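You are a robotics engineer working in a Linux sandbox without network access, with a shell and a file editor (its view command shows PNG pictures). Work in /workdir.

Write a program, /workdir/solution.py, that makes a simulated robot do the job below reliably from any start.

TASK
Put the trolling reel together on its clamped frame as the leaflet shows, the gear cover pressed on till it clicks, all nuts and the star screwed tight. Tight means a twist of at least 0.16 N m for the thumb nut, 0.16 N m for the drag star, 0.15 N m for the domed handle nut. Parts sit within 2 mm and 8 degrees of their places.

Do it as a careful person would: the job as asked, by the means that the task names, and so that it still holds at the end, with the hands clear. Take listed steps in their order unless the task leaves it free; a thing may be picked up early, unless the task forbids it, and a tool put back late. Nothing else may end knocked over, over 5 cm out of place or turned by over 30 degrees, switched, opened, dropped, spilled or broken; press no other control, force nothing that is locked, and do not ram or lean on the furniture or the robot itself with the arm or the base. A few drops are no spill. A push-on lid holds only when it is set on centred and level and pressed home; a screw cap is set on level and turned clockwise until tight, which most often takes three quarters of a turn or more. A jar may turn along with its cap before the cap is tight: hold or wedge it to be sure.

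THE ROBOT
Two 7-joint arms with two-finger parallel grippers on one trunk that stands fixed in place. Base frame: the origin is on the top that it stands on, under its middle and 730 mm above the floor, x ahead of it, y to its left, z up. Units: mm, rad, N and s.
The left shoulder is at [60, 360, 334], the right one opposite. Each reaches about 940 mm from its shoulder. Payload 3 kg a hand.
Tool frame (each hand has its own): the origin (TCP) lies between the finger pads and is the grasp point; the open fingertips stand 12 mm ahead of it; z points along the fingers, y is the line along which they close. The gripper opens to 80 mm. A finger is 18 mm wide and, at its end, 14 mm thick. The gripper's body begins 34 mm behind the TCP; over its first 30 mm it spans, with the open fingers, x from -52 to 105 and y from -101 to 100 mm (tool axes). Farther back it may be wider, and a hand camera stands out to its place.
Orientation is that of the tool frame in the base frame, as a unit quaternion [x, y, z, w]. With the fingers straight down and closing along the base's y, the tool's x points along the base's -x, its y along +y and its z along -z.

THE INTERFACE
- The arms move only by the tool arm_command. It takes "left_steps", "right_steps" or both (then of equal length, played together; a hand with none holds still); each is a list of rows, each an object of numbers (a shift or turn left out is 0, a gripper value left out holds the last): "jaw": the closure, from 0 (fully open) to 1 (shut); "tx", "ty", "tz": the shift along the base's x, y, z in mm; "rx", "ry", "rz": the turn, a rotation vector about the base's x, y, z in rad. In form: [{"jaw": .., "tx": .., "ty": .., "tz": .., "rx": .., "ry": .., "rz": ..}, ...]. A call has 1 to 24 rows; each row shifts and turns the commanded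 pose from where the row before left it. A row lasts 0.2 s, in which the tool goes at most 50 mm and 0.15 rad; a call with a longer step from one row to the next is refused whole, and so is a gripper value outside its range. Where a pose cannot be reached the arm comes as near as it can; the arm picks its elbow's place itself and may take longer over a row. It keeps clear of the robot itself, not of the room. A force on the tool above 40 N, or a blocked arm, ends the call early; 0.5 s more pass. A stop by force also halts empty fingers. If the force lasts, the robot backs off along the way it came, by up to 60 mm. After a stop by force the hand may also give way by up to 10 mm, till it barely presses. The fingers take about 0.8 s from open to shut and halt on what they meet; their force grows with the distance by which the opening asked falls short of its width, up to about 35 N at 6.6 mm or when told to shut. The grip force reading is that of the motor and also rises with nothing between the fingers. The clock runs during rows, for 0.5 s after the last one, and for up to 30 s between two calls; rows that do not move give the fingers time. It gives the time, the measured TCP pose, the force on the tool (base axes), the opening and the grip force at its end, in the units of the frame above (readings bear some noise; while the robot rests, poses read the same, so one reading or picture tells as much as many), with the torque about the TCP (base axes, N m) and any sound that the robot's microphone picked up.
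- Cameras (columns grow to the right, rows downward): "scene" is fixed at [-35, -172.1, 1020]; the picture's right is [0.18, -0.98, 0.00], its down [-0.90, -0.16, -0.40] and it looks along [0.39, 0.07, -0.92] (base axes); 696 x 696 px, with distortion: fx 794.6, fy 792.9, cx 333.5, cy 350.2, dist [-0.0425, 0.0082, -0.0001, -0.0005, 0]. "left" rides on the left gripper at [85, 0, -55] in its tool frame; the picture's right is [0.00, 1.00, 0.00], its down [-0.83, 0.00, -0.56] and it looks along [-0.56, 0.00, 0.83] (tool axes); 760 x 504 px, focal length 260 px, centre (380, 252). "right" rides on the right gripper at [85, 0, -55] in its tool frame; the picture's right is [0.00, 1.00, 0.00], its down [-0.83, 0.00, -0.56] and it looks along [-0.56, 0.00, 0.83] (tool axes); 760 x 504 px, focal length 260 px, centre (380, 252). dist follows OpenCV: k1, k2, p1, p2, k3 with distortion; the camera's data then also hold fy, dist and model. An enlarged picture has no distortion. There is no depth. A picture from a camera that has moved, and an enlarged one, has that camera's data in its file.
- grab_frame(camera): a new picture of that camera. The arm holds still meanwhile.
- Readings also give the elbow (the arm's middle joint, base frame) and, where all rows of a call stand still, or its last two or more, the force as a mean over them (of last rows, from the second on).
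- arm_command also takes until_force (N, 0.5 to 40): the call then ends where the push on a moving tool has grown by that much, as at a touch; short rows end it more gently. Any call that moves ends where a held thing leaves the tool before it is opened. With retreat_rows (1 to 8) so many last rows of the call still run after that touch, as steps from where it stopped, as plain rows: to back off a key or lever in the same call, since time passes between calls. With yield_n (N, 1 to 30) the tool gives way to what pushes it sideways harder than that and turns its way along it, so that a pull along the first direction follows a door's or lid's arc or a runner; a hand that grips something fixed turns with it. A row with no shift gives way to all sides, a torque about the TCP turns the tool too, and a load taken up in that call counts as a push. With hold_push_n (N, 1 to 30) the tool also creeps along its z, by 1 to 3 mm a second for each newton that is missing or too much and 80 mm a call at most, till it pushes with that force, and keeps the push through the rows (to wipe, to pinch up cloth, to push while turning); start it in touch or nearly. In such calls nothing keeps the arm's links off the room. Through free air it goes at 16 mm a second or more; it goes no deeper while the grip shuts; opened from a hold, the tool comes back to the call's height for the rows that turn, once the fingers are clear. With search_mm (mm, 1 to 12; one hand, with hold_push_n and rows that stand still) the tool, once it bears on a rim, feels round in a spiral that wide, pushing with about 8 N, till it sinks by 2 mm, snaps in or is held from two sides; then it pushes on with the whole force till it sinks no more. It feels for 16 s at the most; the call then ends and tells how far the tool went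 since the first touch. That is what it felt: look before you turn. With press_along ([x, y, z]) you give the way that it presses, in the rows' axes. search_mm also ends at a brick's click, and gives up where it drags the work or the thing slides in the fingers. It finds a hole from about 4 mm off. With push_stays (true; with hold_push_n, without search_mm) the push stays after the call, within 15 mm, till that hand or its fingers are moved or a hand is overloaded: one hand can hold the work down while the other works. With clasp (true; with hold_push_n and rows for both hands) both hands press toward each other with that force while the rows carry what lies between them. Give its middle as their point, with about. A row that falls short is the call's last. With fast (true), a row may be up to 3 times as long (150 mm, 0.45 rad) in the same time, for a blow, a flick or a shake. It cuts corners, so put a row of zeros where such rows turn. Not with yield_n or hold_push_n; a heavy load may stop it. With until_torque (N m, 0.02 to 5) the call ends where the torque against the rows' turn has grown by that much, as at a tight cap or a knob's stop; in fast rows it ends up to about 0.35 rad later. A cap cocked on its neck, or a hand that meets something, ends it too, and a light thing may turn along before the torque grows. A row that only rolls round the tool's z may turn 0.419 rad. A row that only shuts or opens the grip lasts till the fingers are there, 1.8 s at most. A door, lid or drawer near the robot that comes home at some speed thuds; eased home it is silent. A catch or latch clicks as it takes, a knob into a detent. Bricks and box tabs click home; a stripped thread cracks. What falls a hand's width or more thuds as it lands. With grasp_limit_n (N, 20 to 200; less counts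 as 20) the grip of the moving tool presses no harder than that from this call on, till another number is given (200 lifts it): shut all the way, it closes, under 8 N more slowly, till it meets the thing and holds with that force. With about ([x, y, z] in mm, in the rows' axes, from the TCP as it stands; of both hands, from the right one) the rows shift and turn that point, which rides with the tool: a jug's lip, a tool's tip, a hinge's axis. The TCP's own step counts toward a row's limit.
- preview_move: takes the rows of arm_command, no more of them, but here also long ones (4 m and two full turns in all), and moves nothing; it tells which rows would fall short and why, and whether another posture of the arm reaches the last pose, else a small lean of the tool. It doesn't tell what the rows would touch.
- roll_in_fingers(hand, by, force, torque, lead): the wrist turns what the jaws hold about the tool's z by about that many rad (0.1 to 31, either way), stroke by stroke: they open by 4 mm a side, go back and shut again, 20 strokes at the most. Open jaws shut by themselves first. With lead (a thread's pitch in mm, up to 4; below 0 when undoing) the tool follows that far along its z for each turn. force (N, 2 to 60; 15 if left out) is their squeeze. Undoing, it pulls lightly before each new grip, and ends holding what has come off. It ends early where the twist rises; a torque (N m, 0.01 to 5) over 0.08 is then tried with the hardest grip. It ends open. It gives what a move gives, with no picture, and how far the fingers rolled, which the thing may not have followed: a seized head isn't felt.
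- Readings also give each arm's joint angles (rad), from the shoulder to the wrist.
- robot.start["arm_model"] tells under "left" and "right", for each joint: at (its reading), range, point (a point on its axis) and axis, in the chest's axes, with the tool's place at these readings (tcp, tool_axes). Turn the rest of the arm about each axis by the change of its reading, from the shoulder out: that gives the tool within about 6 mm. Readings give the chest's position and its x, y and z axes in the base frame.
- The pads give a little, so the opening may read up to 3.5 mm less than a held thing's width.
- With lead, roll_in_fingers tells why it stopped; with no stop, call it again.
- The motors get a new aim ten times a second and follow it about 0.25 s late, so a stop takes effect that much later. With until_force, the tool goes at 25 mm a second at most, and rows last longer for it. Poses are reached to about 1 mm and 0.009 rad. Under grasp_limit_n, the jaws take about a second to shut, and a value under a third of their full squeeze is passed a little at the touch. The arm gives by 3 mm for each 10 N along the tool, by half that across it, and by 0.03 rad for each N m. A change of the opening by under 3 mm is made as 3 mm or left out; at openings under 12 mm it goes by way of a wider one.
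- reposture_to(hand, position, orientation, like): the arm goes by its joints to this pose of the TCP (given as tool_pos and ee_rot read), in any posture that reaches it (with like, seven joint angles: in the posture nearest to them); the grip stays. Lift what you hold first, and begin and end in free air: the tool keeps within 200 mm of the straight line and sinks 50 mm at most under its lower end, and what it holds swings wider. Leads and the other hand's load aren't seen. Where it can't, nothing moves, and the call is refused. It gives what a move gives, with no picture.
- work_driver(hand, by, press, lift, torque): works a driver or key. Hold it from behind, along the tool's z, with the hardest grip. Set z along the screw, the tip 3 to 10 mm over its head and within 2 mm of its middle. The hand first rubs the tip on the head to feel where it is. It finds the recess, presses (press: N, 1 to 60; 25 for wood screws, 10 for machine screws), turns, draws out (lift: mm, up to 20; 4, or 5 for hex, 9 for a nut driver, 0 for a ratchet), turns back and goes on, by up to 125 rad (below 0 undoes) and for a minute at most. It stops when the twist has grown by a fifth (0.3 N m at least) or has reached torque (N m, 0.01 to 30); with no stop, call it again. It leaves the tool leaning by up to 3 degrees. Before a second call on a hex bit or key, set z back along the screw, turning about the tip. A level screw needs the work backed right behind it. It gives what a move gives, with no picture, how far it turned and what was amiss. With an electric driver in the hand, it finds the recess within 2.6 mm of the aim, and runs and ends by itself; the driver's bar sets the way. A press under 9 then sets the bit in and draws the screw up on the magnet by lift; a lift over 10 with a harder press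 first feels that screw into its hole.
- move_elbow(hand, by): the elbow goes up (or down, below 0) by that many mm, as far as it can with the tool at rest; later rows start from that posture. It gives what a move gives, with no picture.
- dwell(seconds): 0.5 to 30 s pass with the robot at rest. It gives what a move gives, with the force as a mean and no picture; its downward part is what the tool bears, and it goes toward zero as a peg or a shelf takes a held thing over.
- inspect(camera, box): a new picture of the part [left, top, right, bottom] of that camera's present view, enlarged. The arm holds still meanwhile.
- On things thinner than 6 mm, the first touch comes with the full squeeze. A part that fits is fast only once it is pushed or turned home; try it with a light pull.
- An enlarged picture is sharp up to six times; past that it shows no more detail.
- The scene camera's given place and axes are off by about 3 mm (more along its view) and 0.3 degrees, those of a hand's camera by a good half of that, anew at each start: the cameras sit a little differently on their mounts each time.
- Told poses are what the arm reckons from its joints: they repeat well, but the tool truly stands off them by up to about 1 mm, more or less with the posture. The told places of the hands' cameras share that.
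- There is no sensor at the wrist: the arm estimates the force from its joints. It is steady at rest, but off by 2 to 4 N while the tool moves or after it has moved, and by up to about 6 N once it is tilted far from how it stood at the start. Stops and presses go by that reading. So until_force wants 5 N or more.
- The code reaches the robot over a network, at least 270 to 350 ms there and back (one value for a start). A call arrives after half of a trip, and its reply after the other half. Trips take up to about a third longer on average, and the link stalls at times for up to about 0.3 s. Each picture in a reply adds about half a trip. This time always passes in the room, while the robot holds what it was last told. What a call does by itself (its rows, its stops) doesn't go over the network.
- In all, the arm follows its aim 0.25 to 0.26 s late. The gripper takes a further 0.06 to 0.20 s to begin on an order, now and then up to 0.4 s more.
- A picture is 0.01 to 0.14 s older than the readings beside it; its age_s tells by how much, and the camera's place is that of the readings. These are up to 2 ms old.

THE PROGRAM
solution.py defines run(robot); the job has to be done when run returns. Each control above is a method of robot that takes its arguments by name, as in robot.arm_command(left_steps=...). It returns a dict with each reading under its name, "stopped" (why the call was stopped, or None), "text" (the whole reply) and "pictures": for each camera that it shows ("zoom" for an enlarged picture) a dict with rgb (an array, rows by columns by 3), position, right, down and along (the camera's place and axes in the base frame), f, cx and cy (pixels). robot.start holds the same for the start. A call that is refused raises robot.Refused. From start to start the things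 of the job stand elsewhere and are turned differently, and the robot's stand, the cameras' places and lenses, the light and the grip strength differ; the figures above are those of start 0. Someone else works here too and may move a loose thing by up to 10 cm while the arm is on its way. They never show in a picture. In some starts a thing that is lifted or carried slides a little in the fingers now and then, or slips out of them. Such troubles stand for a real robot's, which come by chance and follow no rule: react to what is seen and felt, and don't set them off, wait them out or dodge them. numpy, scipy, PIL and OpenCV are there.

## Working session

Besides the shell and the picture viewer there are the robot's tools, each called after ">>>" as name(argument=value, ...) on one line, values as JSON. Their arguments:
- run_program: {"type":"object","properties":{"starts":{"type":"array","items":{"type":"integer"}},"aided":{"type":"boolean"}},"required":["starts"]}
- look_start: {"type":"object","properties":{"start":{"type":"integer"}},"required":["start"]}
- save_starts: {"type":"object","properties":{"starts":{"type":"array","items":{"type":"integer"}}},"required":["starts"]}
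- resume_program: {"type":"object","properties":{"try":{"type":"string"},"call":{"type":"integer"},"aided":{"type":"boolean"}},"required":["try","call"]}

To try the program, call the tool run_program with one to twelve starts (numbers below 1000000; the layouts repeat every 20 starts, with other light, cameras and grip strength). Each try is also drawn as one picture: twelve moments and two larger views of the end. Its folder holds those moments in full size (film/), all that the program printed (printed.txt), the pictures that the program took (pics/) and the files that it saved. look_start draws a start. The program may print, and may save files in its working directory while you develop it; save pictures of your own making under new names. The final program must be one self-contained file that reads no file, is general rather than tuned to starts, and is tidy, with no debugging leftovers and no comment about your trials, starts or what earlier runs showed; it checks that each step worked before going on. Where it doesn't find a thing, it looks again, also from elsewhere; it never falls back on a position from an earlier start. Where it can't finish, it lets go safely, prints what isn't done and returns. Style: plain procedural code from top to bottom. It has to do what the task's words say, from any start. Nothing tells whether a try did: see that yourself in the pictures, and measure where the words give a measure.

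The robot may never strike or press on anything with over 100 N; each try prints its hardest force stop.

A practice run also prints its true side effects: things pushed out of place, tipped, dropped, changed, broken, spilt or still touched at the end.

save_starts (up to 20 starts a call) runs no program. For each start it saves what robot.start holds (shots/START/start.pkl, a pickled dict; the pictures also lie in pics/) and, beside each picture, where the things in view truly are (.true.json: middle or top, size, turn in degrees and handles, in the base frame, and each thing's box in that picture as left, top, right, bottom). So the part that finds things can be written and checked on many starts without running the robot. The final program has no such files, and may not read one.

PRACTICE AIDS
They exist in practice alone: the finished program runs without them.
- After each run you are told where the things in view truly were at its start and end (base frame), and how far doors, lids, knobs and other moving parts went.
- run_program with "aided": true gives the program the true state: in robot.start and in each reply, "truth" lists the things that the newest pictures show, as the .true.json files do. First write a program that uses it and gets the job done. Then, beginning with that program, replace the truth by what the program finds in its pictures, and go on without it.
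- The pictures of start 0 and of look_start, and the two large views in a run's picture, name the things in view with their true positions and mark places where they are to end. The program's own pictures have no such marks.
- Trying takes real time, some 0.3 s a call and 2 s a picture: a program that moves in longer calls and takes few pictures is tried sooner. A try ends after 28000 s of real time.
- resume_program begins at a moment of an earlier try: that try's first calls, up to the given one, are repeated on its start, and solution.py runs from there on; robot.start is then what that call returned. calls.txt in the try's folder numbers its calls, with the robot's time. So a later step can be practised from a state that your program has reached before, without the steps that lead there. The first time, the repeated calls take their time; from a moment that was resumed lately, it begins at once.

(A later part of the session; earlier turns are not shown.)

```bash
cd /workdir && cat dev/src/b_smap.py dev/src/c_fit.py
```

```text
# ---------------------------------------------------------------------------------------------------- the workplace

MAP_CORNER, MAP_CELL, MAP_SHAPE = np.array([-300, -1200]), 2.0, (650, 1200)
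# The furniture round the frame, in the frame's axes: left, right, front, back and height of each block.
FURNITURE = [(-140, 172, 102, 225, 8), (-140, 170, -353, -91, 8), (-140, 172, 302, 900, 8),  # boards
             (-130, 150, 318, 900, 40), (-10, 900, -900, -405, 180),  # the neighbour's things and the bench
             (-80, 80, -80, 80, 22), (-122, -92, -131, -123, 16), (-122, -92, -207, -199, 16)]  # frame's base, ribs
# Round fixtures: place, radius and height of the pegs, the spool's stand and the frame's clamps.
PEGS = [(-10, -235, 4, 26), (-10, -322, 4, 26), (10, 125, 4, 28), (10, 190, 4, 28), (145, 165, 3, 20), (75, 125, 3, 20),
        (75, 190, 3, 20), (110, -305, 20, 20), *[(x, y, 16, 42) for x in (-49, 49) for y in (-49, 49)]]
LEAFLETS = [(-276, 150), (440, 900)]  # each leans away from its foot, between two sides
LEAFLET_FOOT, LEAFLET_SLOPE, LEAFLET_TOP = 184, 1.73, 275


def cells(points):
    index = np.rint((points[..., :2] - MAP_CORNER) / MAP_CELL).astype(int)
    return index[..., 0].clip(0, MAP_SHAPE[0] - 1), index[..., 1].clip(0, MAP_SHAPE[1] - 1)


def widened(heights, margin):
    size = 2 * round(margin / MAP_CELL) + 1
    return cv2.dilate(heights, cv2.getStructuringElement(cv2.MORPH_ELLIPSE, (size, size)))


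def fixture_map(pegs):
    """The height of all that stands fixed: the robot's own post and feet, and the furniture round the frame."""
    spots = (MAP_CORNER + MAP_CELL * grid(*map(np.arange, MAP_SHAPE))).reshape(*MAP_SHAPE, 2)
    x, y = np.moveaxis((spots - job.frame[:2, 3]) @ job.frame[:2, :2], 2, 0)
    heights = np.zeros(MAP_SHAPE, np.float32)

    def raise_to(height, where):
        np.maximum(heights, np.where(where, height, 0), out=heights, casting="unsafe")

    for left, right, front, back, height in FURNITURE:
        raise_to(height, (x > left) & (x < right) & (y > front) & (y < back))
    for peg_x, peg_y, radius, height in pegs:
        raise_to(height, np.hypot(x - peg_x, y - peg_y) < radius)
    for front, back in LEAFLETS:
        raise_to(np.minimum((x - LEAFLET_FOOT) * LEAFLET_SLOPE, LEAFLET_TOP), (y > front) & (y < back))
    x, y = spots[..., 0], np.abs(spots[..., 1])
    raise_to(108, (norm(spots) < 52) | ((np.abs(x) < 72) & (y < 29)))
    raise_to(900, (x < -10) & (y < 30))
    raise_to(420, (np.hypot(x - 60, y - 360) < 72) | ((x < 50) & (np.abs(y - 360) < 98)))
    return heights


# ---------------------------------------------------------------------------------------------------- pictures

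BRIGHTNESS = np.log(np.arange(256, dtype=np.float32) + 16)


def view_of(picture, camera):
    """A picture with its camera's told pose. The camera's name picks the correction of that pose."""
    pose = shift(*picture["position"])
    pose[:3, :3] = Rotation.from_matrix(np.transpose([picture[axis] for axis in ("right", "down", "along")])).as_matrix()
    levels = [np.ascontiguousarray(picture["rgb"], np.uint8)]
    for _ in range(3):
        levels.append(cv2.pyrDown(levels[-1]))
    return SimpleNamespace(told=pose, camera=camera, f=picture["f"], centre=np.array([picture["cx"], picture["cy"]]) - 0.5,
                           levels=levels, size=np.array(levels[0].shape[1::-1]), blockers=[])


def eye_of(view):
    return view.told @ job.mounts[view.camera]


def pixels(view, local):
    """Where points in the camera's frame lie in the picture."""
    return view.centre + view.f * local[..., :2] / np.maximum(local[..., 2:], 1)


def in_picture(view, spots, border=3):
    return ((spots > border) & (spots < view.size - border)).all(-1)


def colours(view, spots, level=0):
    return cv2.remap(view.levels[level], (spots / 2 ** level).astype(np.float32), None, cv2.INTER_LINEAR,
                     borderMode=cv2.BORDER_REPLICATE)


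def edges_in(view, shape, pose, others=()):
    """The shape's edges that a view shows. Others are pairs of a shape and its pose that may be in the way."""
    eye = eye_of(view)
    edges = seen_edges(shape, placed(inverse(pose), eye[:3, 3]))
    edges = edges[in_picture(view, pixels(view, placed(inverse(eye) @ pose, edges[:, 0])))]
    for other, place in [*others, *view.blockers]:
        edges = edges[~hidden(other, placed(inverse(place) @ pose, edges[:, 0]), placed(inverse(place), eye[:3, 3]))]
    return edges


def probe(view, pose, edges, reach):
    """Looks for the picture's edges across those of the model, up to the reach.

    Gives for each piece of edge its place and the way across it in the camera's frame, its length in the picture,
    and how far off in mm the picture's edges lie, with their worth from 0 to 1.
    """
    into = inverse(eye_of(view)) @ pose
    local = placed(into, edges[:, 0])
    spots = pixels(view, local)
    runs = pixels(view, local + edges[:, 1] @ into[:3, :3].T) - spots
    along = unit(runs)
    across = along[:, ::-1] * [1, -1]
    grain = np.median(local[:, 2]) / view.f
    step = max(reach / grain / 6, 0.7)
    level = int(np.clip(np.log2(step) + 0.3, 0, 3))
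    count = int(np.ceil(reach / grain / step)) + 2
    offsets = step * np.arange(-count, count + 1)
    lines = spots[:, None] + offsets[:, None] * across[:, None]
    sides = [BRIGHTNESS[colours(view, lines + side * max(step, 1.2) * along[:, None], level)] for side in (-1, 0, 1)]
    profile = sum(sides) / 3
    strength = norm(profile[:, 2:] - profile[:, :-2]) - 0.7 * norm(sides[2] - sides[0])[:, 1:-1]
    before, middle, after = strength[:, :-2], strength[:, 1:-1], strength[:, 2:]
    between = (0.5 * (after - before) / np.maximum(2 * middle - before - after, 1e-6)).clip(-1, 1)
    peak = (middle >= before) & (middle > after) & (middle > 0)
    return SimpleNamespace(local=local, ways=np.c_[across, -(across * local[:, :2]).sum(1) / local[:, 2]], lengths=norm(runs),
                           misses=(offsets[2:-2] + step * between) * local[:, 2:] / view.f,
                           worth=peak * middle ** 2 / (middle ** 2 + 0.12 ** 2))


def fit(shape, pose, views, spread, reaches, others=(), axes=np.eye(3), mount=False):
    """Moves the shape till its edges lie on those of the views, and gives that pose.

    The spread tells how far the pose may be off along and about the axes. With mount, the camera's own place on
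    the hand is corrected too.
    """
    firmness = 1 / np.r_[spread, np.array([2, 2, 2, 0.005, 0.005, 0.005]) if mount else np.full(6, 1e-6)] ** 2
    total = np.zeros(12)
    for reach in reaches:
        shown = [(view, edges_in(view, shape, pose, others)) for view in views]
        for _ in range(3):
            normal, pull, middle = np.diag(firmness), -firmness * total, placed(pose, shape.middle)
            for view, edges in [pair for pair in shown if len(pair[1]) > 5]:
                found, eye = probe(view, pose, edges, reach), eye_of(view)
                worth = found.worth ** 2 * np.exp(-(found.misses / reach) ** 2)
                misses = found.misses[np.arange(len(edges)), worth.argmax(1)]
                weights = worth.max(1) / (1 + (3 * misses / reach) ** 2) * found.lengths / found.lengths.sum() * 600 / reach ** 2
                turned = found.ways @ eye[:3, :3].T
                slopes = np.c_[turned @ axes, np.cross(placed(eye, found.local) - middle, turned) @ axes,
                               -found.ways, -np.cross(found.local, found.ways)]
                normal += slopes.T @ (slopes * weights[:, None])
                pull += slopes.T @ (weights * misses)
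            step = np.linalg.solve(normal, pull)
            total += step
            pose = shift(*(middle + axes @ step[:3])) @ turn(*(axes @ step[3:6])) @ shift(*-middle) @ pose
            if mount:
                job.mounts[views[0].camera] = job.mounts[views[0].camera] @ shift(*step[6:9]) @ turn(*step[9:])
    return pose
```

```bash
cd /workdir && cat dev/src/c_find.py
```

```text
# ---------------------------------------------------------------------------------------------------- finding parts

CELL, LEVEL, WAYS = 2.0, 4.0, 6  # the edge volume's cell, the step between its levels and its number of directions
FLOORS = (0, 8, 16)  # heights that a loose part may rest at


def flattened(view, corner, size, cell, height=0.0):
    """The view as it would lie on a level plane, with x down the rows, and where it covers that plane."""
    into = inverse(eye_of(view)) @ shift(*corner, height)
    lens = np.array([[view.f, 0, view.centre[0]], [0, view.f, view.centre[1]], [0, 0, 1]])
    warp = lens @ np.c_[cell * into[:3, 1], cell * into[:3, 0], into[:3, 3]]
    level = int(np.clip(np.log2(cell * view.f / eye_of(view)[2, 3]), 0, 3))
    warp[:2] /= 2 ** level
    source, how = view.levels[level], cv2.INTER_LINEAR | cv2.WARP_INVERSE_MAP
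    covered = cv2.warpPerspective(np.ones(source.shape[:2], np.uint8), warp, tuple(size[::-1]), flags=how)
    return cv2.warpPerspective(source, warp, tuple(size[::-1]), flags=how, borderMode=cv2.BORDER_REPLICATE), covered


def edge_volume(views, corner, size, levels):
    """For each level, direction and cell: how well the views agree that an edge runs there."""
    layers, border = [], 90
    for view in views:
        eye, start = eye_of(view)[:3, 3], corner - border
        flat, covered = flattened(view, start, 2 * size + 2 * border, CELL / 2)
        flat = cv2.GaussianBlur(BRIGHTNESS[flat], (0, 0), 0.6)
        slopes = [cv2.Sobel(flat, -1, *order) / 4 for order in ((0, 1), (1, 0))]
        xx, xy, yy = [np.einsum("ijk,ijk->ij", slopes[a], slopes[b]) for a, b in ((0, 0), (0, 1), (1, 1))]
        strengths = [np.sqrt(np.abs(xx * np.sin(way) ** 2 - xy * np.sin(2 * way) + yy * np.cos(way) ** 2))
                     for way in np.linspace(0, np.pi, WAYS, endpoint=False, dtype=np.float32)]
        away = norm(start + CELL * grid(*map(np.arange, size + border)) - eye[:2]).reshape(size + border) / eye[2]
        weight = 255 * cv2.erode(covered, np.ones((5, 5)))[::2, ::2] / (1 + away ** 2) ** 3
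        maps = [(strength - strengths[way - WAYS // 2] - cv2.GaussianBlur(strength, (0, 0), 2.5) / 2).clip(0) ** 2
                for way, strength in enumerate(strengths)]
        maps = [cv2.dilate(square / (square + 0.12 ** 2), np.ones((3, 3)))[::2, ::2] * weight for square in maps]
        layers.append((eye, np.array([*maps, weight]).astype(np.uint8)))
    volume = np.zeros((levels, WAYS, *size), np.uint8)
    for level in range(levels):
        total = np.zeros((WAYS + 1, *size), np.float32)
        for eye, maps in layers:
            scale = eye[2] / max(eye[2] - level * LEVEL, 1)
            offset = ((scale - 1) * (corner - eye[:2]) + border) / CELL
            warp = np.array([[scale, 0, offset[1]], [0, scale, offset[0]]])
            for summed, source in zip(total, maps):
                summed += cv2.warpAffine(source, warp, tuple(size[::-1]), flags=cv2.INTER_LINEAR | cv2.WARP_INVERSE_MAP)
        volume[level] = 255 * total[:-1] / (total[-1] + 5)
    return volume


def rests(kind):
    """The ways a part may rest on the plane z = 0 with its middle over the origin, in groups of all its turns."""
    shape = SHAPES[kind]
    step = min(20 * DEG, 4 / shape.radius)
    for lean in (0, *LYING.get(kind, ())):
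        period = (360 if lean else PERIODS.get(kind, 1)) * DEG
        pose = turn(y=lean * DEG) @ shift(*-shape.middle)
        pose[2, 3] -= placed(pose, shape.skin)[:, 2].min()
        yield [turn(z=yaw) @ pose for yaw in np.linspace(0, period, int(np.ceil(period / step)), endpoint=False)]


def hunches(kind, volume, corner, floors, count):
    """The poses in which the part's edges, as seen from above, find most support in the volume."""
    shape, size = SHAPES[kind], np.array(volume.shape[2:])
    pad = int(shape.radius / CELL) + 2
    under = cells(corner + CELL * grid(*map(np.arange, size)).reshape(*size, 2))
    lowest, highest = -widened(-job.ground, 4)[under], widened(job.fixed, 0.7 * shape.radius)[under]
    floors = {floor: (lowest < floor + 4) & (highest > floor - 4) for floor in floors}
    for poses in rests(kind):
        edges = seen_edges(shape, placed(inverse(poses[0]), [1, 1, 300]))
        edges = edges[np.abs(unit(edges[:, 1]) @ poses[0][2, :3]) < 0.5]
        edges = edges[np.linspace(0, len(edges) - 1, min(len(edges), 64)).astype(int)]
        poses = [(shift(z=floor) @ pose, fits) for pose in poses for floor, fits in floors.items()]
        best, which = np.zeros(size, np.uint16), np.zeros(size, np.uint16)
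        for number, (pose, fits) in enumerate(poses):
            along = edges[:, 1] @ pose[:3, :3].T
            ways = np.rint(np.arctan2(along[:, 1], along[:, 0]) / np.pi * WAYS).astype(int) % WAYS
            total = np.zeros(size + 2 * pad, np.uint16)
            for (x, y, level), way in zip(np.rint(placed(pose, edges[:, 0]) / [CELL, CELL, LEVEL]).astype(int), ways):
                total[pad - x:pad - x + size[0], pad - y:pad - y + size[1]] += volume[min(level, len(volume) - 1), way]
            total = total[pad:-pad, pad:-pad] * fits
            which[total > best] = number
            best = np.maximum(best, total)
        for _ in range(count):
            spot = np.unravel_index(best.argmax(), best.shape)
            if best[spot]:
                yield shift(*(corner + CELL * np.array(spot))) @ poses[which[spot]][0]
            cv2.circle(best, (int(spot[1]), int(spot[0])), 5, 0, -1)


def in_sight(point, eyes):
    """From which of the eyes no furniture hides the point."""
    rays = point + np.linspace(0.1, 1, 40)[:, None, None] * (eyes - point)
    return (rays[..., 2] > job.ground[cells(rays)] - 6).all(0)


def best_views(views, point, count):
    """The views that show the point largest and most nearly from above."""
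    def merit(view):
        local = placed(inverse(eye_of(view)), point)
        upward = unit(eye_of(view)[:3, 3] - point)[2]
        shown = local[2] > 0 and in_picture(view, pixels(view, local), 8) and in_sight(point, eye_of(view)[None, :3, 3])[0]
        return shown * upward * view.f / norm(local)

    return [view for view in sorted(views, key=merit)[:-count - 1:-1] if merit(view) > 0]


def agreement(shape, pose, views, slack, others=()):
    """From 0 to 1: how well the shape's edges lie on those of the views, in every direction alike."""
    matched, total = np.zeros(4), np.full(4, 1e-6)
    for view in views:
        edges = edges_in(view, shape, pose, others)
        if len(edges) > 5:
            found = probe(view, pose, edges, 2 * slack)
            worth = (found.worth * np.exp(-0.5 * (found.misses / slack) ** 2)).max(1)
            runs = edges[:, 1] @ pose[:3, :3].T @ eye_of(view)[:3, :3]
            lengthwise = (pose[:3, 1] @ eye_of(view)[:3, :3])[:2] @ [1, 1j]
            ways = np.rint(np.angle(runs[:, :2] @ [1, 1j] * np.conj(lengthwise)) * 4 / np.pi).astype(int) % 4
            matched += np.bincount(ways, found.lengths * worth, 4)
            total += np.bincount(ways, found.lengths, 4)
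    return np.exp(np.average(np.log(matched / total + 0.02), weights=np.sqrt(total)))


def refined(kind, pose, views, spread, reaches, others=(), axes=np.eye(3)):
    """Fits a part, first coarsely and then with its teeth. Gives its pose and how well that matches."""
    shape = SHAPES[kind]
    if kind in TEETH and pose[2, 2] > 0.8:
        count, shape = TEETH[kind]
        pose, reaches = fit(shape, pose, views, spread, reaches[:-1], others, axes), (1.0, 0.7)
        pose = max((pose @ turn(z=step * np.pi / 2 / count) for step in range(4)),
                   key=lambda tried: agreement(shape, tried, views, 0.4, others))
    pose = fit(shape, pose, views, spread, reaches, others, axes)
    return pose, agreement(shape, pose, views, 0.5, others)


def likeness(kind, pose, views):
    """From 0 to 1: how far the part has its colour, for which glare may stand, and its dark spots."""
    upright, spots, alike = pose[2, 2] > 0.8, DARK_SPOTS.get(kind, []), []
    for view in views:
        points = placed(inverse(eye_of(view)) @ pose, [*spots, *SHAPES[kind].skin[::3]])
        seen = colours(view, pixels(view, points)[None])[0].astype(float)
        red, green, blue = np.median(seen, axis=0)
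        coldest, warmest, darkest, brightest = TINTS[kind]
        warmth, brightness = (red - blue) / (red + blue + 10), max(red, green, blue)
        tinted = (coldest < warmth < warmest or brightness > 235) and darkest <= brightness < brightest
        spotted = not spots or seen[:len(spots)].max() < 90
        alike.append((0.5 + 0.5 * tinted) * (0.6 + 0.4 * spotted if upright or kind == "handle" else 0.85))
    return np.mean(alike)


def footing(kind, pose):
    """From 0 to 1: how well the part in this pose rests on something without reaching into it."""
    points = placed(pose, SHAPES[kind].skin)
    sunk = (job.ground[cells(points)] - points[:, 2]).clip(0)
    afloat = (points[:, 2] - job.fixed[cells(points)]).min()
    return 1 / (1 + (np.percentile(sunk, 95) / 4) ** 2) * (0.7 + 0.3 / (1 + (max(afloat, 0) / 4) ** 4))


def candidates(kinds, views, low, high, wide):
    """Poses that parts of these kinds may have between two corners of the table, each with its score, the best first."""
    size, found = np.ceil((high - low) / CELL).astype(int), []
    tallest = max(2 * SHAPES[kind].radius for kind in kinds)
    volume = edge_volume(views, low, size, int(min(tallest + max(FLOORS), 104) / LEVEL) + 1)
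    for kind in kinds:
        searches = [(FLOORS, COUNTS.get(kind, 1) + 4)] if wide else [([floor], 2) for floor in FLOORS]
        for pose in [pose for floors, count in searches for pose in hunches(kind, volume, low, floors, count)]:
            near = best_views(views, placed(pose, SHAPES[kind].middle), 4)
            if near:
                pose, score = refined(kind, pose, near, [3, 3, 1.5, 0.07, 0.07, 0.1], (4, 2, 1.2))
                found.append(SimpleNamespace(kind=kind, pose=pose, score=score * likeness(kind, pose, near) * footing(kind, pose)))
    return sorted(found, key=lambda part: -part.score)


def body(part):
    return placed(part.pose, SHAPES[part.kind].skin)


def overlap(first, second):
    """Whether two parts would take up the same room."""
    ground = [{tuple(cell) for cell in np.rint(body(part)[:, :2] / 3)} for part in (first, second)]
    return len(ground[0] & ground[1]) > 0.25 * min(map(len, ground))


def chosen(found, known=()):
    """The best candidates that fit together with the known parts, no more of a kind than there are."""
    parts = list(known)
    for part in sorted(found, key=lambda part: -part.score * SHAPES[part.kind].radius ** 0.2):
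        if sum(other.kind == part.kind for other in parts) < COUNTS.get(part.kind, 1) and not any(overlap(part, other) for other in parts):
            parts.append(part)
    return parts


def turned_about(point, vector):
    return shift(*point) @ turn(*vector) @ shift(*-np.asarray(point))


def pinned_down(kind, views, point, reach=20.0):
    """The part of this kind near the point, fitted finely to close views, or None."""
    shape, fits = SHAPES[kind], []
    found = candidates([kind], views, point[:2] - reach - shape.radius, point[:2] + reach + shape.radius, False)
    found = [part for part in found if norm(placed(part.pose, shape.middle) - point) < reach + 10]
    for part in [part for part in found if part.pose[2, 2] > 0.8][:2] + [part for part in found if part.pose[2, 2] <= 0.8][:2]:
        middle = placed(part.pose, shape.middle)
        if part.pose[2, 2] > 0.8:
            level = shift(*middle) @ turn(z=np.arctan2(part.pose[1, 0], part.pose[0, 0])) @ shift(*-shape.middle)
            seeds = [(level, 0.003)] + [(turned_about(middle, (0.25 * np.cos(way), 0.25 * np.sin(way), 0)) @ level, 0.15)
                                        for way in np.arange(6) * 60 * DEG]
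        else:
            seeds = [(turned_about(middle, (0, 0, way)) @ part.pose, 0.1) for way in np.arange(8) * 45 * DEG]
        for seed, lean in seeds:
            pose, score = refined(kind, seed, views, [3, 3, 3, lean, lean, 0.2], (np.clip(shape.radius / 6, 3, 8), 3, 1.5, 0.6))
            score *= likeness(kind, pose, views) * footing(kind, pose) * (1 if lean < 0.01 else 0.97 if shape.radius > 30 else 0.88)
            fits.append(SimpleNamespace(kind=kind, pose=pose, score=score))
    return max(fits, key=lambda part: part.score, default=None)
```

```bash
cd /workdir && cat dev/src/d_arm.py dev/src/e_plan.py
```

```text
# ---------------------------------------------------------------------------------------------------- the arm

CAMERA = np.array([[0, -0.8266, -0.5628, 85], [1, 0, 0, 0], [0, -0.5628, 0.8266, -55], [0, 0, 0, 1]])
HAND_BOXES = [((-21, -101, -64), (21, 101, -34)), ((-32, -103, -104), (32, 103, -50)), ((-52, -22, -104), (-32, 22, -60)),
              ((32, -8, -92), (70, 8, -58)), ((66, -14, -80), (105, 14, -36))]
FINGER_BOXES = [((-9, 0, -8), (9, 14, 12)), ((-10.5, 5, -20), (10.5, 20, -8)), ((-10.5, 5, -34), (10.5, 27, -20))]
MARGINS = (2, 4, 8, 16)  # clearances that a pose is graded by


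def call(name, **given):
    reply = getattr(job.robot, name)(**given)
    if "left_tool_pos" in reply:
        job.readings = reply
    return reply


def reading(name):
    return np.array(job.readings[f"{job.hand}_{name}"], float)


def tool():
    pose = shift(*reading("tool_pos"))
    pose[:3, :3] = Rotation.from_quat(reading("ee_rot")).as_matrix()
    return pose


def shoulder(hand):
    return np.add(job.arms[hand]["point"][0], job.chest)


def chain(joints):
    """For rows of joint angles: the joints' axes, points on them and the tool's poses."""
    arm = job.arms[job.hand]
    poses = np.tile(shift(*job.chest), (len(joints), 1, 1))
    axes, points = [], []
    for angles, axis, point in zip((joints - arm["at"]).T, unit(np.array(arm["axis"])), np.array(arm["point"])):
        axes.append(poses[:, :3, :3] @ axis)
        points.append(poses[:, :3, :3] @ point + poses[:, :3, 3])
        step = np.tile(np.eye(4), (len(joints), 1, 1))
        step[:, :3, :3] = Rotation.from_rotvec(np.outer(angles, axis)).as_matrix()
        step[:, :3, 3] = point - step[:, :3, :3] @ point
        poses = poses @ step
    home = shift(*arm["tcp"])
    home[:3, :3] = np.transpose(arm["tool_axes"])
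    return np.stack(axes, 1), np.stack(points, 1), poses @ home


def postures(poses):
    """Joint angles with the elbow up for tool poses, and whether they reach them with some travel to spare."""
    poses = np.reshape(poses, (-1, 4, 4))
    side = 1 if job.hand == "right" else -1
    wrist = poses[:, :3, 3] - 207 * poses[:, :3, 2] - shoulder(job.hand)
    bearing = np.arctan2(wrist[:, 1], wrist[:, 0])
    joints = np.tile([0, 0.1, 0, 2.1, 0, 0.9, 0], (len(poses), 1))
    joints[:, 0] = side * bearing
    joints[:, 6] = side * (bearing - np.arctan2(-poses[:, 0, 1], poses[:, 1, 1]))
    for _ in range(20):
        axes, points, reached = chain(joints)
        error = np.c_[(poses - reached)[:, :3, 3] / 300,
                      Rotation.from_matrix(poses[:, :3, :3] @ reached[:, :3, :3].transpose(0, 2, 1)).as_rotvec(),
                      -joints[:, 2]]
        slopes = np.concatenate([np.cross(axes, reached[:, None, :3, 3] - points) / 300, axes,
                                 np.tile(np.eye(7)[:, 2:3], (len(poses), 1, 1))], 2)
        step = np.linalg.solve(slopes @ slopes.transpose(0, 2, 1) + 1e-3 * np.eye(7), slopes @ error[..., None])[..., 0]
        joints += step / np.maximum(1, np.abs(step).max(1, keepdims=True) / 0.5)
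    low, high = np.transpose(job.arms[job.hand]["range"])
    middle = (low[6] + high[6]) / 2
    joints[:, 6] = middle + wrapped(joints[:, 6] - middle)
    inside = (joints > low + [0.1, 0.1, 0, 0.55, 1.0, 0.7, 0.08]) & (joints < high - [0.1, 0.1, 0, 0.1, 1.0, 0.1, 0.08])
    return joints, inside.all(1) & (norm(error) < 0.01)


def box_skin(low, high, spacing):
    points = grid(*[np.linspace(a, b, int(np.ceil((b - a) / spacing)) + 1) for a, b in zip(low, high)])
    return points[((points == low) | (points == high)).any(1)]


def finger_boxes(opening, spared=0.0):
    """The boxes of both fingers, without a layer of their inner sides."""
    boxes = np.array(FINGER_BOXES, float)
    boxes[..., 1] = boxes[..., 1].clip(spared) + opening / 2
    return np.sort(np.vstack([boxes, boxes * [1, -1, 1]]), 1)


HAND_POINTS = np.vstack([box_skin(*box, 6) for box in HAND_BOXES])


def update_maps(without=None):
    """Draws the obstacle maps anew from the fixtures and the parts, each widened by its margin."""
    heights = job.fixed.copy()
    for part in job.parts + job.reel:
        if part is not without:
            points = body(part)
            np.maximum.at(heights, cells(points), points[:, 2])
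    job.maps = {margin: widened(heights, margin) for margin in MARGINS}
    foot_x, foot_y = cells(shoulder(job.hand))
    heights[:foot_x + 45, foot_y - 55:foot_y + 55] = 0  # the arm keeps its links off its own foot by itself
    job.link_map = cv2.dilate(job.maps[16] * (heights > 0), np.ones((41, 41)))


def headroom(heights, poses, points):
    """How far the lowest of the points stays above the height map, for each pose."""
    gaps = []
    for some in np.array_split(poses, 1 + len(poses) // 64):
        world = points @ some[:, :3, :3].transpose(0, 2, 1) + some[:, None, :3, 3]
        gaps.append((world[..., 2] - heights[cells(world)]).min(1))
    return np.concatenate(gaps)


def clearance(poses, joints, opening, load=None):
    """The widest of MARGINS by which hand, arm and load pass all obstacles in each pose, or 0."""
    points = chain(joints)[1]
    links = np.stack([poses[:, :3, 3] - reach * poses[:, :3, 2] for reach in (140, 210)]
                     + [points[:, 3] + share * (points[:, 4] - points[:, 3]) for share in (0.25, 0.5, 0.75, 1)], 1)
    free = (links[..., 2] - job.link_map[cells(links)] > 60).all(1)
    grade = np.zeros(len(poses))
    for margin in MARGINS:
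        fingers = np.vstack([box_skin(*box, 4) for box in finger_boxes(opening, min(margin + 1.5, 13))])
        for shape, above in ((fingers, -0.6 if margin < 16 else 8), (HAND_POINTS, min(margin, 8)), (load, min(margin, 8))):
            if shape is not None and free.any():
                free[free] = headroom(job.maps[margin], poses[free], shape) > above
        grade[free] = margin
    return grade


def graded(poses, opening, load=None):
    """The postures for an array of poses of any shape, and their clearances, which are 0 out of reach."""
    flat = np.reshape(poses, (-1, 4, 4))
    joints, reached = postures(flat)
    grade = np.zeros(len(flat))
    if reached.any():
        grade[reached] = clearance(flat[reached], joints[reached], opening, load)
    return joints.reshape(*np.shape(poses)[:-2], 7), grade.reshape(np.shape(poses)[:-2])


def rows_between(start, goal, pace=48.0, swing=0.145):
    move, spin = difference(start, goal)
    count = max(1, int(np.ceil(max(norm(move) / pace, norm(spin) / swing))))
    return [dict(zip(("tx", "ty", "tz", "rx", "ry", "rz"), np.r_[move, spin] / count)) for _ in range(count)]


def play(rows, **how):
    """Runs rows of any number. The reply is that of the last call; a stop ends them."""
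    for first in range(0, len(rows), 24):
        reply = call("arm_command", **{job.hand + "_steps": rows[first:first + 24]}, **how)
        if reply["stopped"]:
            break
    return reply


def move_to(goal, **how):
    return play(rows_between(tool(), goal), **how)


def corner(pose, joints, height):
    """A pose in reach at the height over the given one, and its posture. Near the shoulder it lies farther out."""
    if pose[2, 3] >= height:
        return pose, joints
    outward = unit((pose[:3, 3] - shoulder(job.hand)) * [1, 1, 0])
    poses = [shift(*(out * outward + [0, 0, height - pose[2, 3]])) @ pose for out in (0, 15, 30, 50, 80, -20, -50)]
    found, reached = postures(poses)
    reached &= np.abs(found[:, 6] - joints[6]) < 2
    return (poses[reached.argmax()], found[reached.argmax()]) if reached.any() else (pose, joints)


def route(start, goal, opening, load):
    """The lowest clear way up, across by the joints and down: its two corners and the posture at the second."""
    first, last = reading("joint angles"), postures(goal)[0][0]
    for margin, height in product((16, 4), (0, 70, 110, 150, 190, 230, 280, 340, 400)):
        (lifted, second), (above, third) = corner(start, first, height), corner(goal, last, height)
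        sweep = np.vstack([np.linspace(first, second, 20), np.linspace(third, last, 20),
                           np.linspace(second, third, 8 + int(40 * np.abs(third - second).max()))])
        poses = np.vstack([np.linspace(start, lifted, 20), np.linspace(above, goal, 20), chain(sweep[40:])[2]])
        aside = [norm(poses[:, :2, 3] - end[:2, 3]) + 100 * norm(poses[:, :3, 0] - end[:3, 0]) for end in (start, goal)]
        needed = np.select([aside[0] < 5, np.minimum(*aside) < 30], [0, 2], margin)
        if (clearance(poses, sweep, opening, load) >= needed).all():
            return lifted, above, third
    raise Setback("there is no clear way for the hand")


def checked(reply):
    if reply["stopped"]:
        raise Setback("the hand was stopped on its way")


def travel(goal, opening=None, load=None):
    """Takes the tool to a pose by a clear way. The fingers go to the opening as it sets off."""
    start = tool()
    lifted, above, joints = route(start, goal, max(opening or 0, reading("grip_width")), load)
    rows = rows_between(start, lifted) if lifted[2, 3] > start[2, 3] else []
    if opening is not None and abs(opening - reading("grip_width")) > 2:
        rows.append({"tz": 1.0, "jaw": 1 - opening / 80})
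    if rows:
        checked(play(rows))
    try:
        checked(call("reposture_to", hand=job.hand, position=above[:3, 3], like=joints,
                     orientation=Rotation.from_matrix(above[:3, :3]).as_quat()))
    except job.robot.Refused as reason:
        raise Setback(f"the arm cannot go there: {reason}") from None
    if above[2, 3] > goal[2, 3]:
        checked(move_to(goal))



# ---------------------------------------------------------------------------------------------------- planning

YAWS = np.arange(0, 360, 15)
ENDS, SIDES = (90, 270), (0, 180)  # turns of the tool that close it along a part's x, or along its y
# Ways to hold each part: turns of the tool, the place between the pads, the fingertips' height over the part's bottom.
GRIPS = {"foot": [(ENDS + SIDES, (0, 0), 40)], "pillar": [(YAWS, (0, 0), 39)], "spool": [(YAWS, (0, 0), 68)],
         "head plate": [(YAWS, SHAFT, 35)], "thumb nut": [(YAWS, (0, 0), 2.5)], "main gear": [(YAWS, (0, 0), 1.5)],
         "pinion": [(YAWS, (0, 0), 2.5)], "black washer": [(YAWS, (0, 0), -2)], "steel washer": [(YAWS, (0, 0), -2)],
         "sleeve": [(YAWS, (0, 0), 3)], "cover": [(SIDES, (0, 0), 12)], "star": [(YAWS[::4], (0, 0), 1.5)],
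         "handle": [(ENDS, (0, 0), 0.5), (SIDES, (0, 48), 10), (SIDES, (0, -48), 10)], "domed nut": [(YAWS, (0, 0), 2.5)]}
PITCHES = (0, 10, -10, 20, -20, 30, -30, 45, -45, 58)
ROUND = ("pillar", "spool", "thumb nut", "main gear", "pinion", "black washer", "steel washer", "sleeve", "star", "domed nut")


def grip_pose(place, tips, yaw, pitch):
    """The tool's pose on a part, with the fingers' lowest corner at the height of the tips."""
    depth = 12 - 7 * np.cos(pitch) ** 4  # where the part's axis crosses the middle of the pads
    return (shift(*place, tips + (12 - depth) * np.cos(pitch) + 9 * abs(np.sin(pitch))) @ downward(yaw, pitch)
            @ shift(z=-depth))


def pinched(kind, grip):
    """The part's width between the pads, or 0 if they miss it or if the hand would touch it elsewhere."""
    points = placed(inverse(grip), SHAPES[kind].skin)
    between = points[(np.abs(points[:, 0]) < 9) & (points[:, 2] > -8) & (points[:, 2] < 11.5), 1]
    if len(between) < 8 or abs(between.max() + between.min()) > 3:
        return 0
    boxes = np.vstack([finger_boxes(np.ptp(between) + 2), np.add(HAND_BOXES, [[-3], [3]])])
    touched = ((points[:, None] > boxes[:, 0]) & (points[:, None] < boxes[:, 1])).all(2).any()
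    return 0 if touched else np.ptp(between)


def picks(part):
    """The ways in which the hand can take the part: its grip, poses on and over it, width, opening and cost."""
    ways, top = [], body(part)[:, 2].max()
    tips = np.vstack([box_skin(*box, 6) for box in finger_boxes(0)[::3]])
    for number, (yaws, place, height) in enumerate(GRIPS[part.kind]):
        for yaw, pitch in product(yaws, PITCHES):
            pose = part.pose @ grip_pose(place, height, yaw * DEG, pitch * DEG)
            if pose[2, 2] > -0.45 or abs(pose[2, 1]) > 0.3:
                continue
            width = pinched(part.kind, inverse(part.pose) @ pose)
            spread = tips + np.sign(tips.mean(0)[1] + tips[:, 1:2] - 0) * [0, width / 2 + 3, 0]
            pose = shift(z=max(0.0, 0.5 - headroom(job.ground, pose[None], spread)[0])) @ pose
            grip = inverse(part.pose) @ pose
            if width and abs(pinched(part.kind, grip) - width) < 3:
                over = shift(z=max(28, top + 14 - placed(pose, tips)[:, 2].min())) @ pose
                ways.append(SimpleNamespace(grip=grip, pose=pose, over=over, width=width, yaw=yaw, pitch=pitch, spare=number > 0))
    fit_ways = []
    for width in {round(way.width / 3) for way in ways}:
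        alike = [way for way in ways if round(way.width / 3) == width]
        for play in (14, 7):
            opening = min(3 * width + play, 80)
            joints, grade = graded([[way.pose, (way.pose + way.over) / 2, way.over] for way in alike], opening)
            travel_time = np.abs(joints[:, 2] - reading("joint angles")).max(1)
            for way, margin, time, ends in zip(alike, grade.min(1), travel_time, joints[:, ::2, 6]):
                if margin and np.ptp(ends) < 1:
                    cost = abs(way.pitch) / 8 + 10 / min(margin, 8) + time / 2 + (14 - play) / 5
                    fit_ways.append(SimpleNamespace(**vars(way), opening=opening, cost=cost))
    return sorted(fit_ways, key=lambda way: way.cost)


def seats(step):
    """The poses that the step's part may end in: a round part may be turned any way."""
    turns = YAWS if step.kind in ROUND else (0, 180) if step.kind == "handle" else (0,)
    return [step.seat @ turn(z=yaw * DEG) for yaw in turns]


def puts(step, grip, width):
    """The ways to put a part on in this grip: the tool's pose at the seat, how far short of it to let go, the cost."""
    poses = [seat @ grip for seat in seats(step)]
    shorts = np.unique(np.linspace(0, step.drop, 4))
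    rises = [*shorts, (step.drop + step.depth) / 2, step.depth + 8]
    joints, grade = graded([[shift(z=rise) @ pose for rise in rises] for pose in poses], width + 7)
    ways = []
    for pose, angles, margins in zip(poses, joints, grade):
        for number, short in enumerate(shorts):
            if margins[number:].min() and np.ptp(angles[number:, 6]) < 1:
                cost = 10 / min(margins[number:].min(), 8) + short / 5 + np.abs(angles[-1] - reading("joint angles")).max() / 2
                ways.append(SimpleNamespace(pose=pose, short=short, cost=cost))
    return sorted(ways, key=lambda way: way.cost)


def leaflet_steps():
    """The leaflet's steps. Each has its part's seat, the depth by which the part goes on to it, how far the part may be
    left to slide down by itself and, for a threaded part, its thread's pitch and the height that it is screwed down by."""
    steps = [("foot", RODS[0], 30, 75, 0), *[("pillar", rod, 30, 75, 10) for rod in RODS[1:]], ("spool", (0, 0), 21, 9, 0),
             ("head plate", (0, 0), 86, 27, 0), *[("thumb nut", rod, 99, 6, 0, 0.8, 5) for rod in RODS],
             ("main gear", SHAFT, 96, 60, 24), ("pinion", (0, 0), 94, 19, 14), ("black washer", SHAFT, 106, 50, 16),
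             ("steel washer", SHAFT, 109, 47, 14), ("sleeve", SHAFT, 112, 44, 8), ("cover", SHAFT, 94, 62, 0),
             ("star", SHAFT, 134, 22, 0, 1.0, 6), ("handle", SHAFT, 140, 16, 0), ("domed nut", SHAFT, 150, 6, 0, 1.0, 5)]
    return [SimpleNamespace(kind=kind, seat=job.frame @ shift(*place, height), depth=depth, drop=drop, thread=thread)
            for kind, place, height, depth, drop, *thread in steps]


def arcs(step, pose):
    """The clear strokes for screwing the part, which stands in this pose: pitch, first yaw and sweep; the best first."""
    _, place, tips = GRIPS[step.kind][0]
    opening = pinched(step.kind, grip_pose(place, tips, 0, 0)) + (17 if step.kind == "star" else 7)
    yaws, strokes = np.arange(0, 360, 5), []
    for pitch in PITCHES[:7]:
        poses = [[shift(*pose[:2, 3], height) @ grip_pose(place, tips, yaw * DEG, pitch * DEG)
                  for height in (pose[2, 3], step.seat[2, 3] - step.thread[1] + SCREW_RISE.get(step.kind, 0))] for yaw in yaws]
        joints, grade = graded(poses, opening)
        clear = (grade.min(1) >= 4) & (np.abs(joints[:, 0, 6] - np.roll(joints[:, 0, 6], 1)) < 1)
        for first in range(len(yaws)):
            sweep = 5 * (np.argmin(np.r_[clear[first - np.arange(min(61, len(yaws)))], False]) - 1)
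            if sweep >= 25:
                strokes.append((pitch * DEG, yaws[first] * DEG, sweep * DEG))
    return sorted(strokes, key=lambda stroke: -stroke[2] / (1 + abs(stroke[0]) * 2))


SCREW_RISE = {"thumb nut": 4}
```

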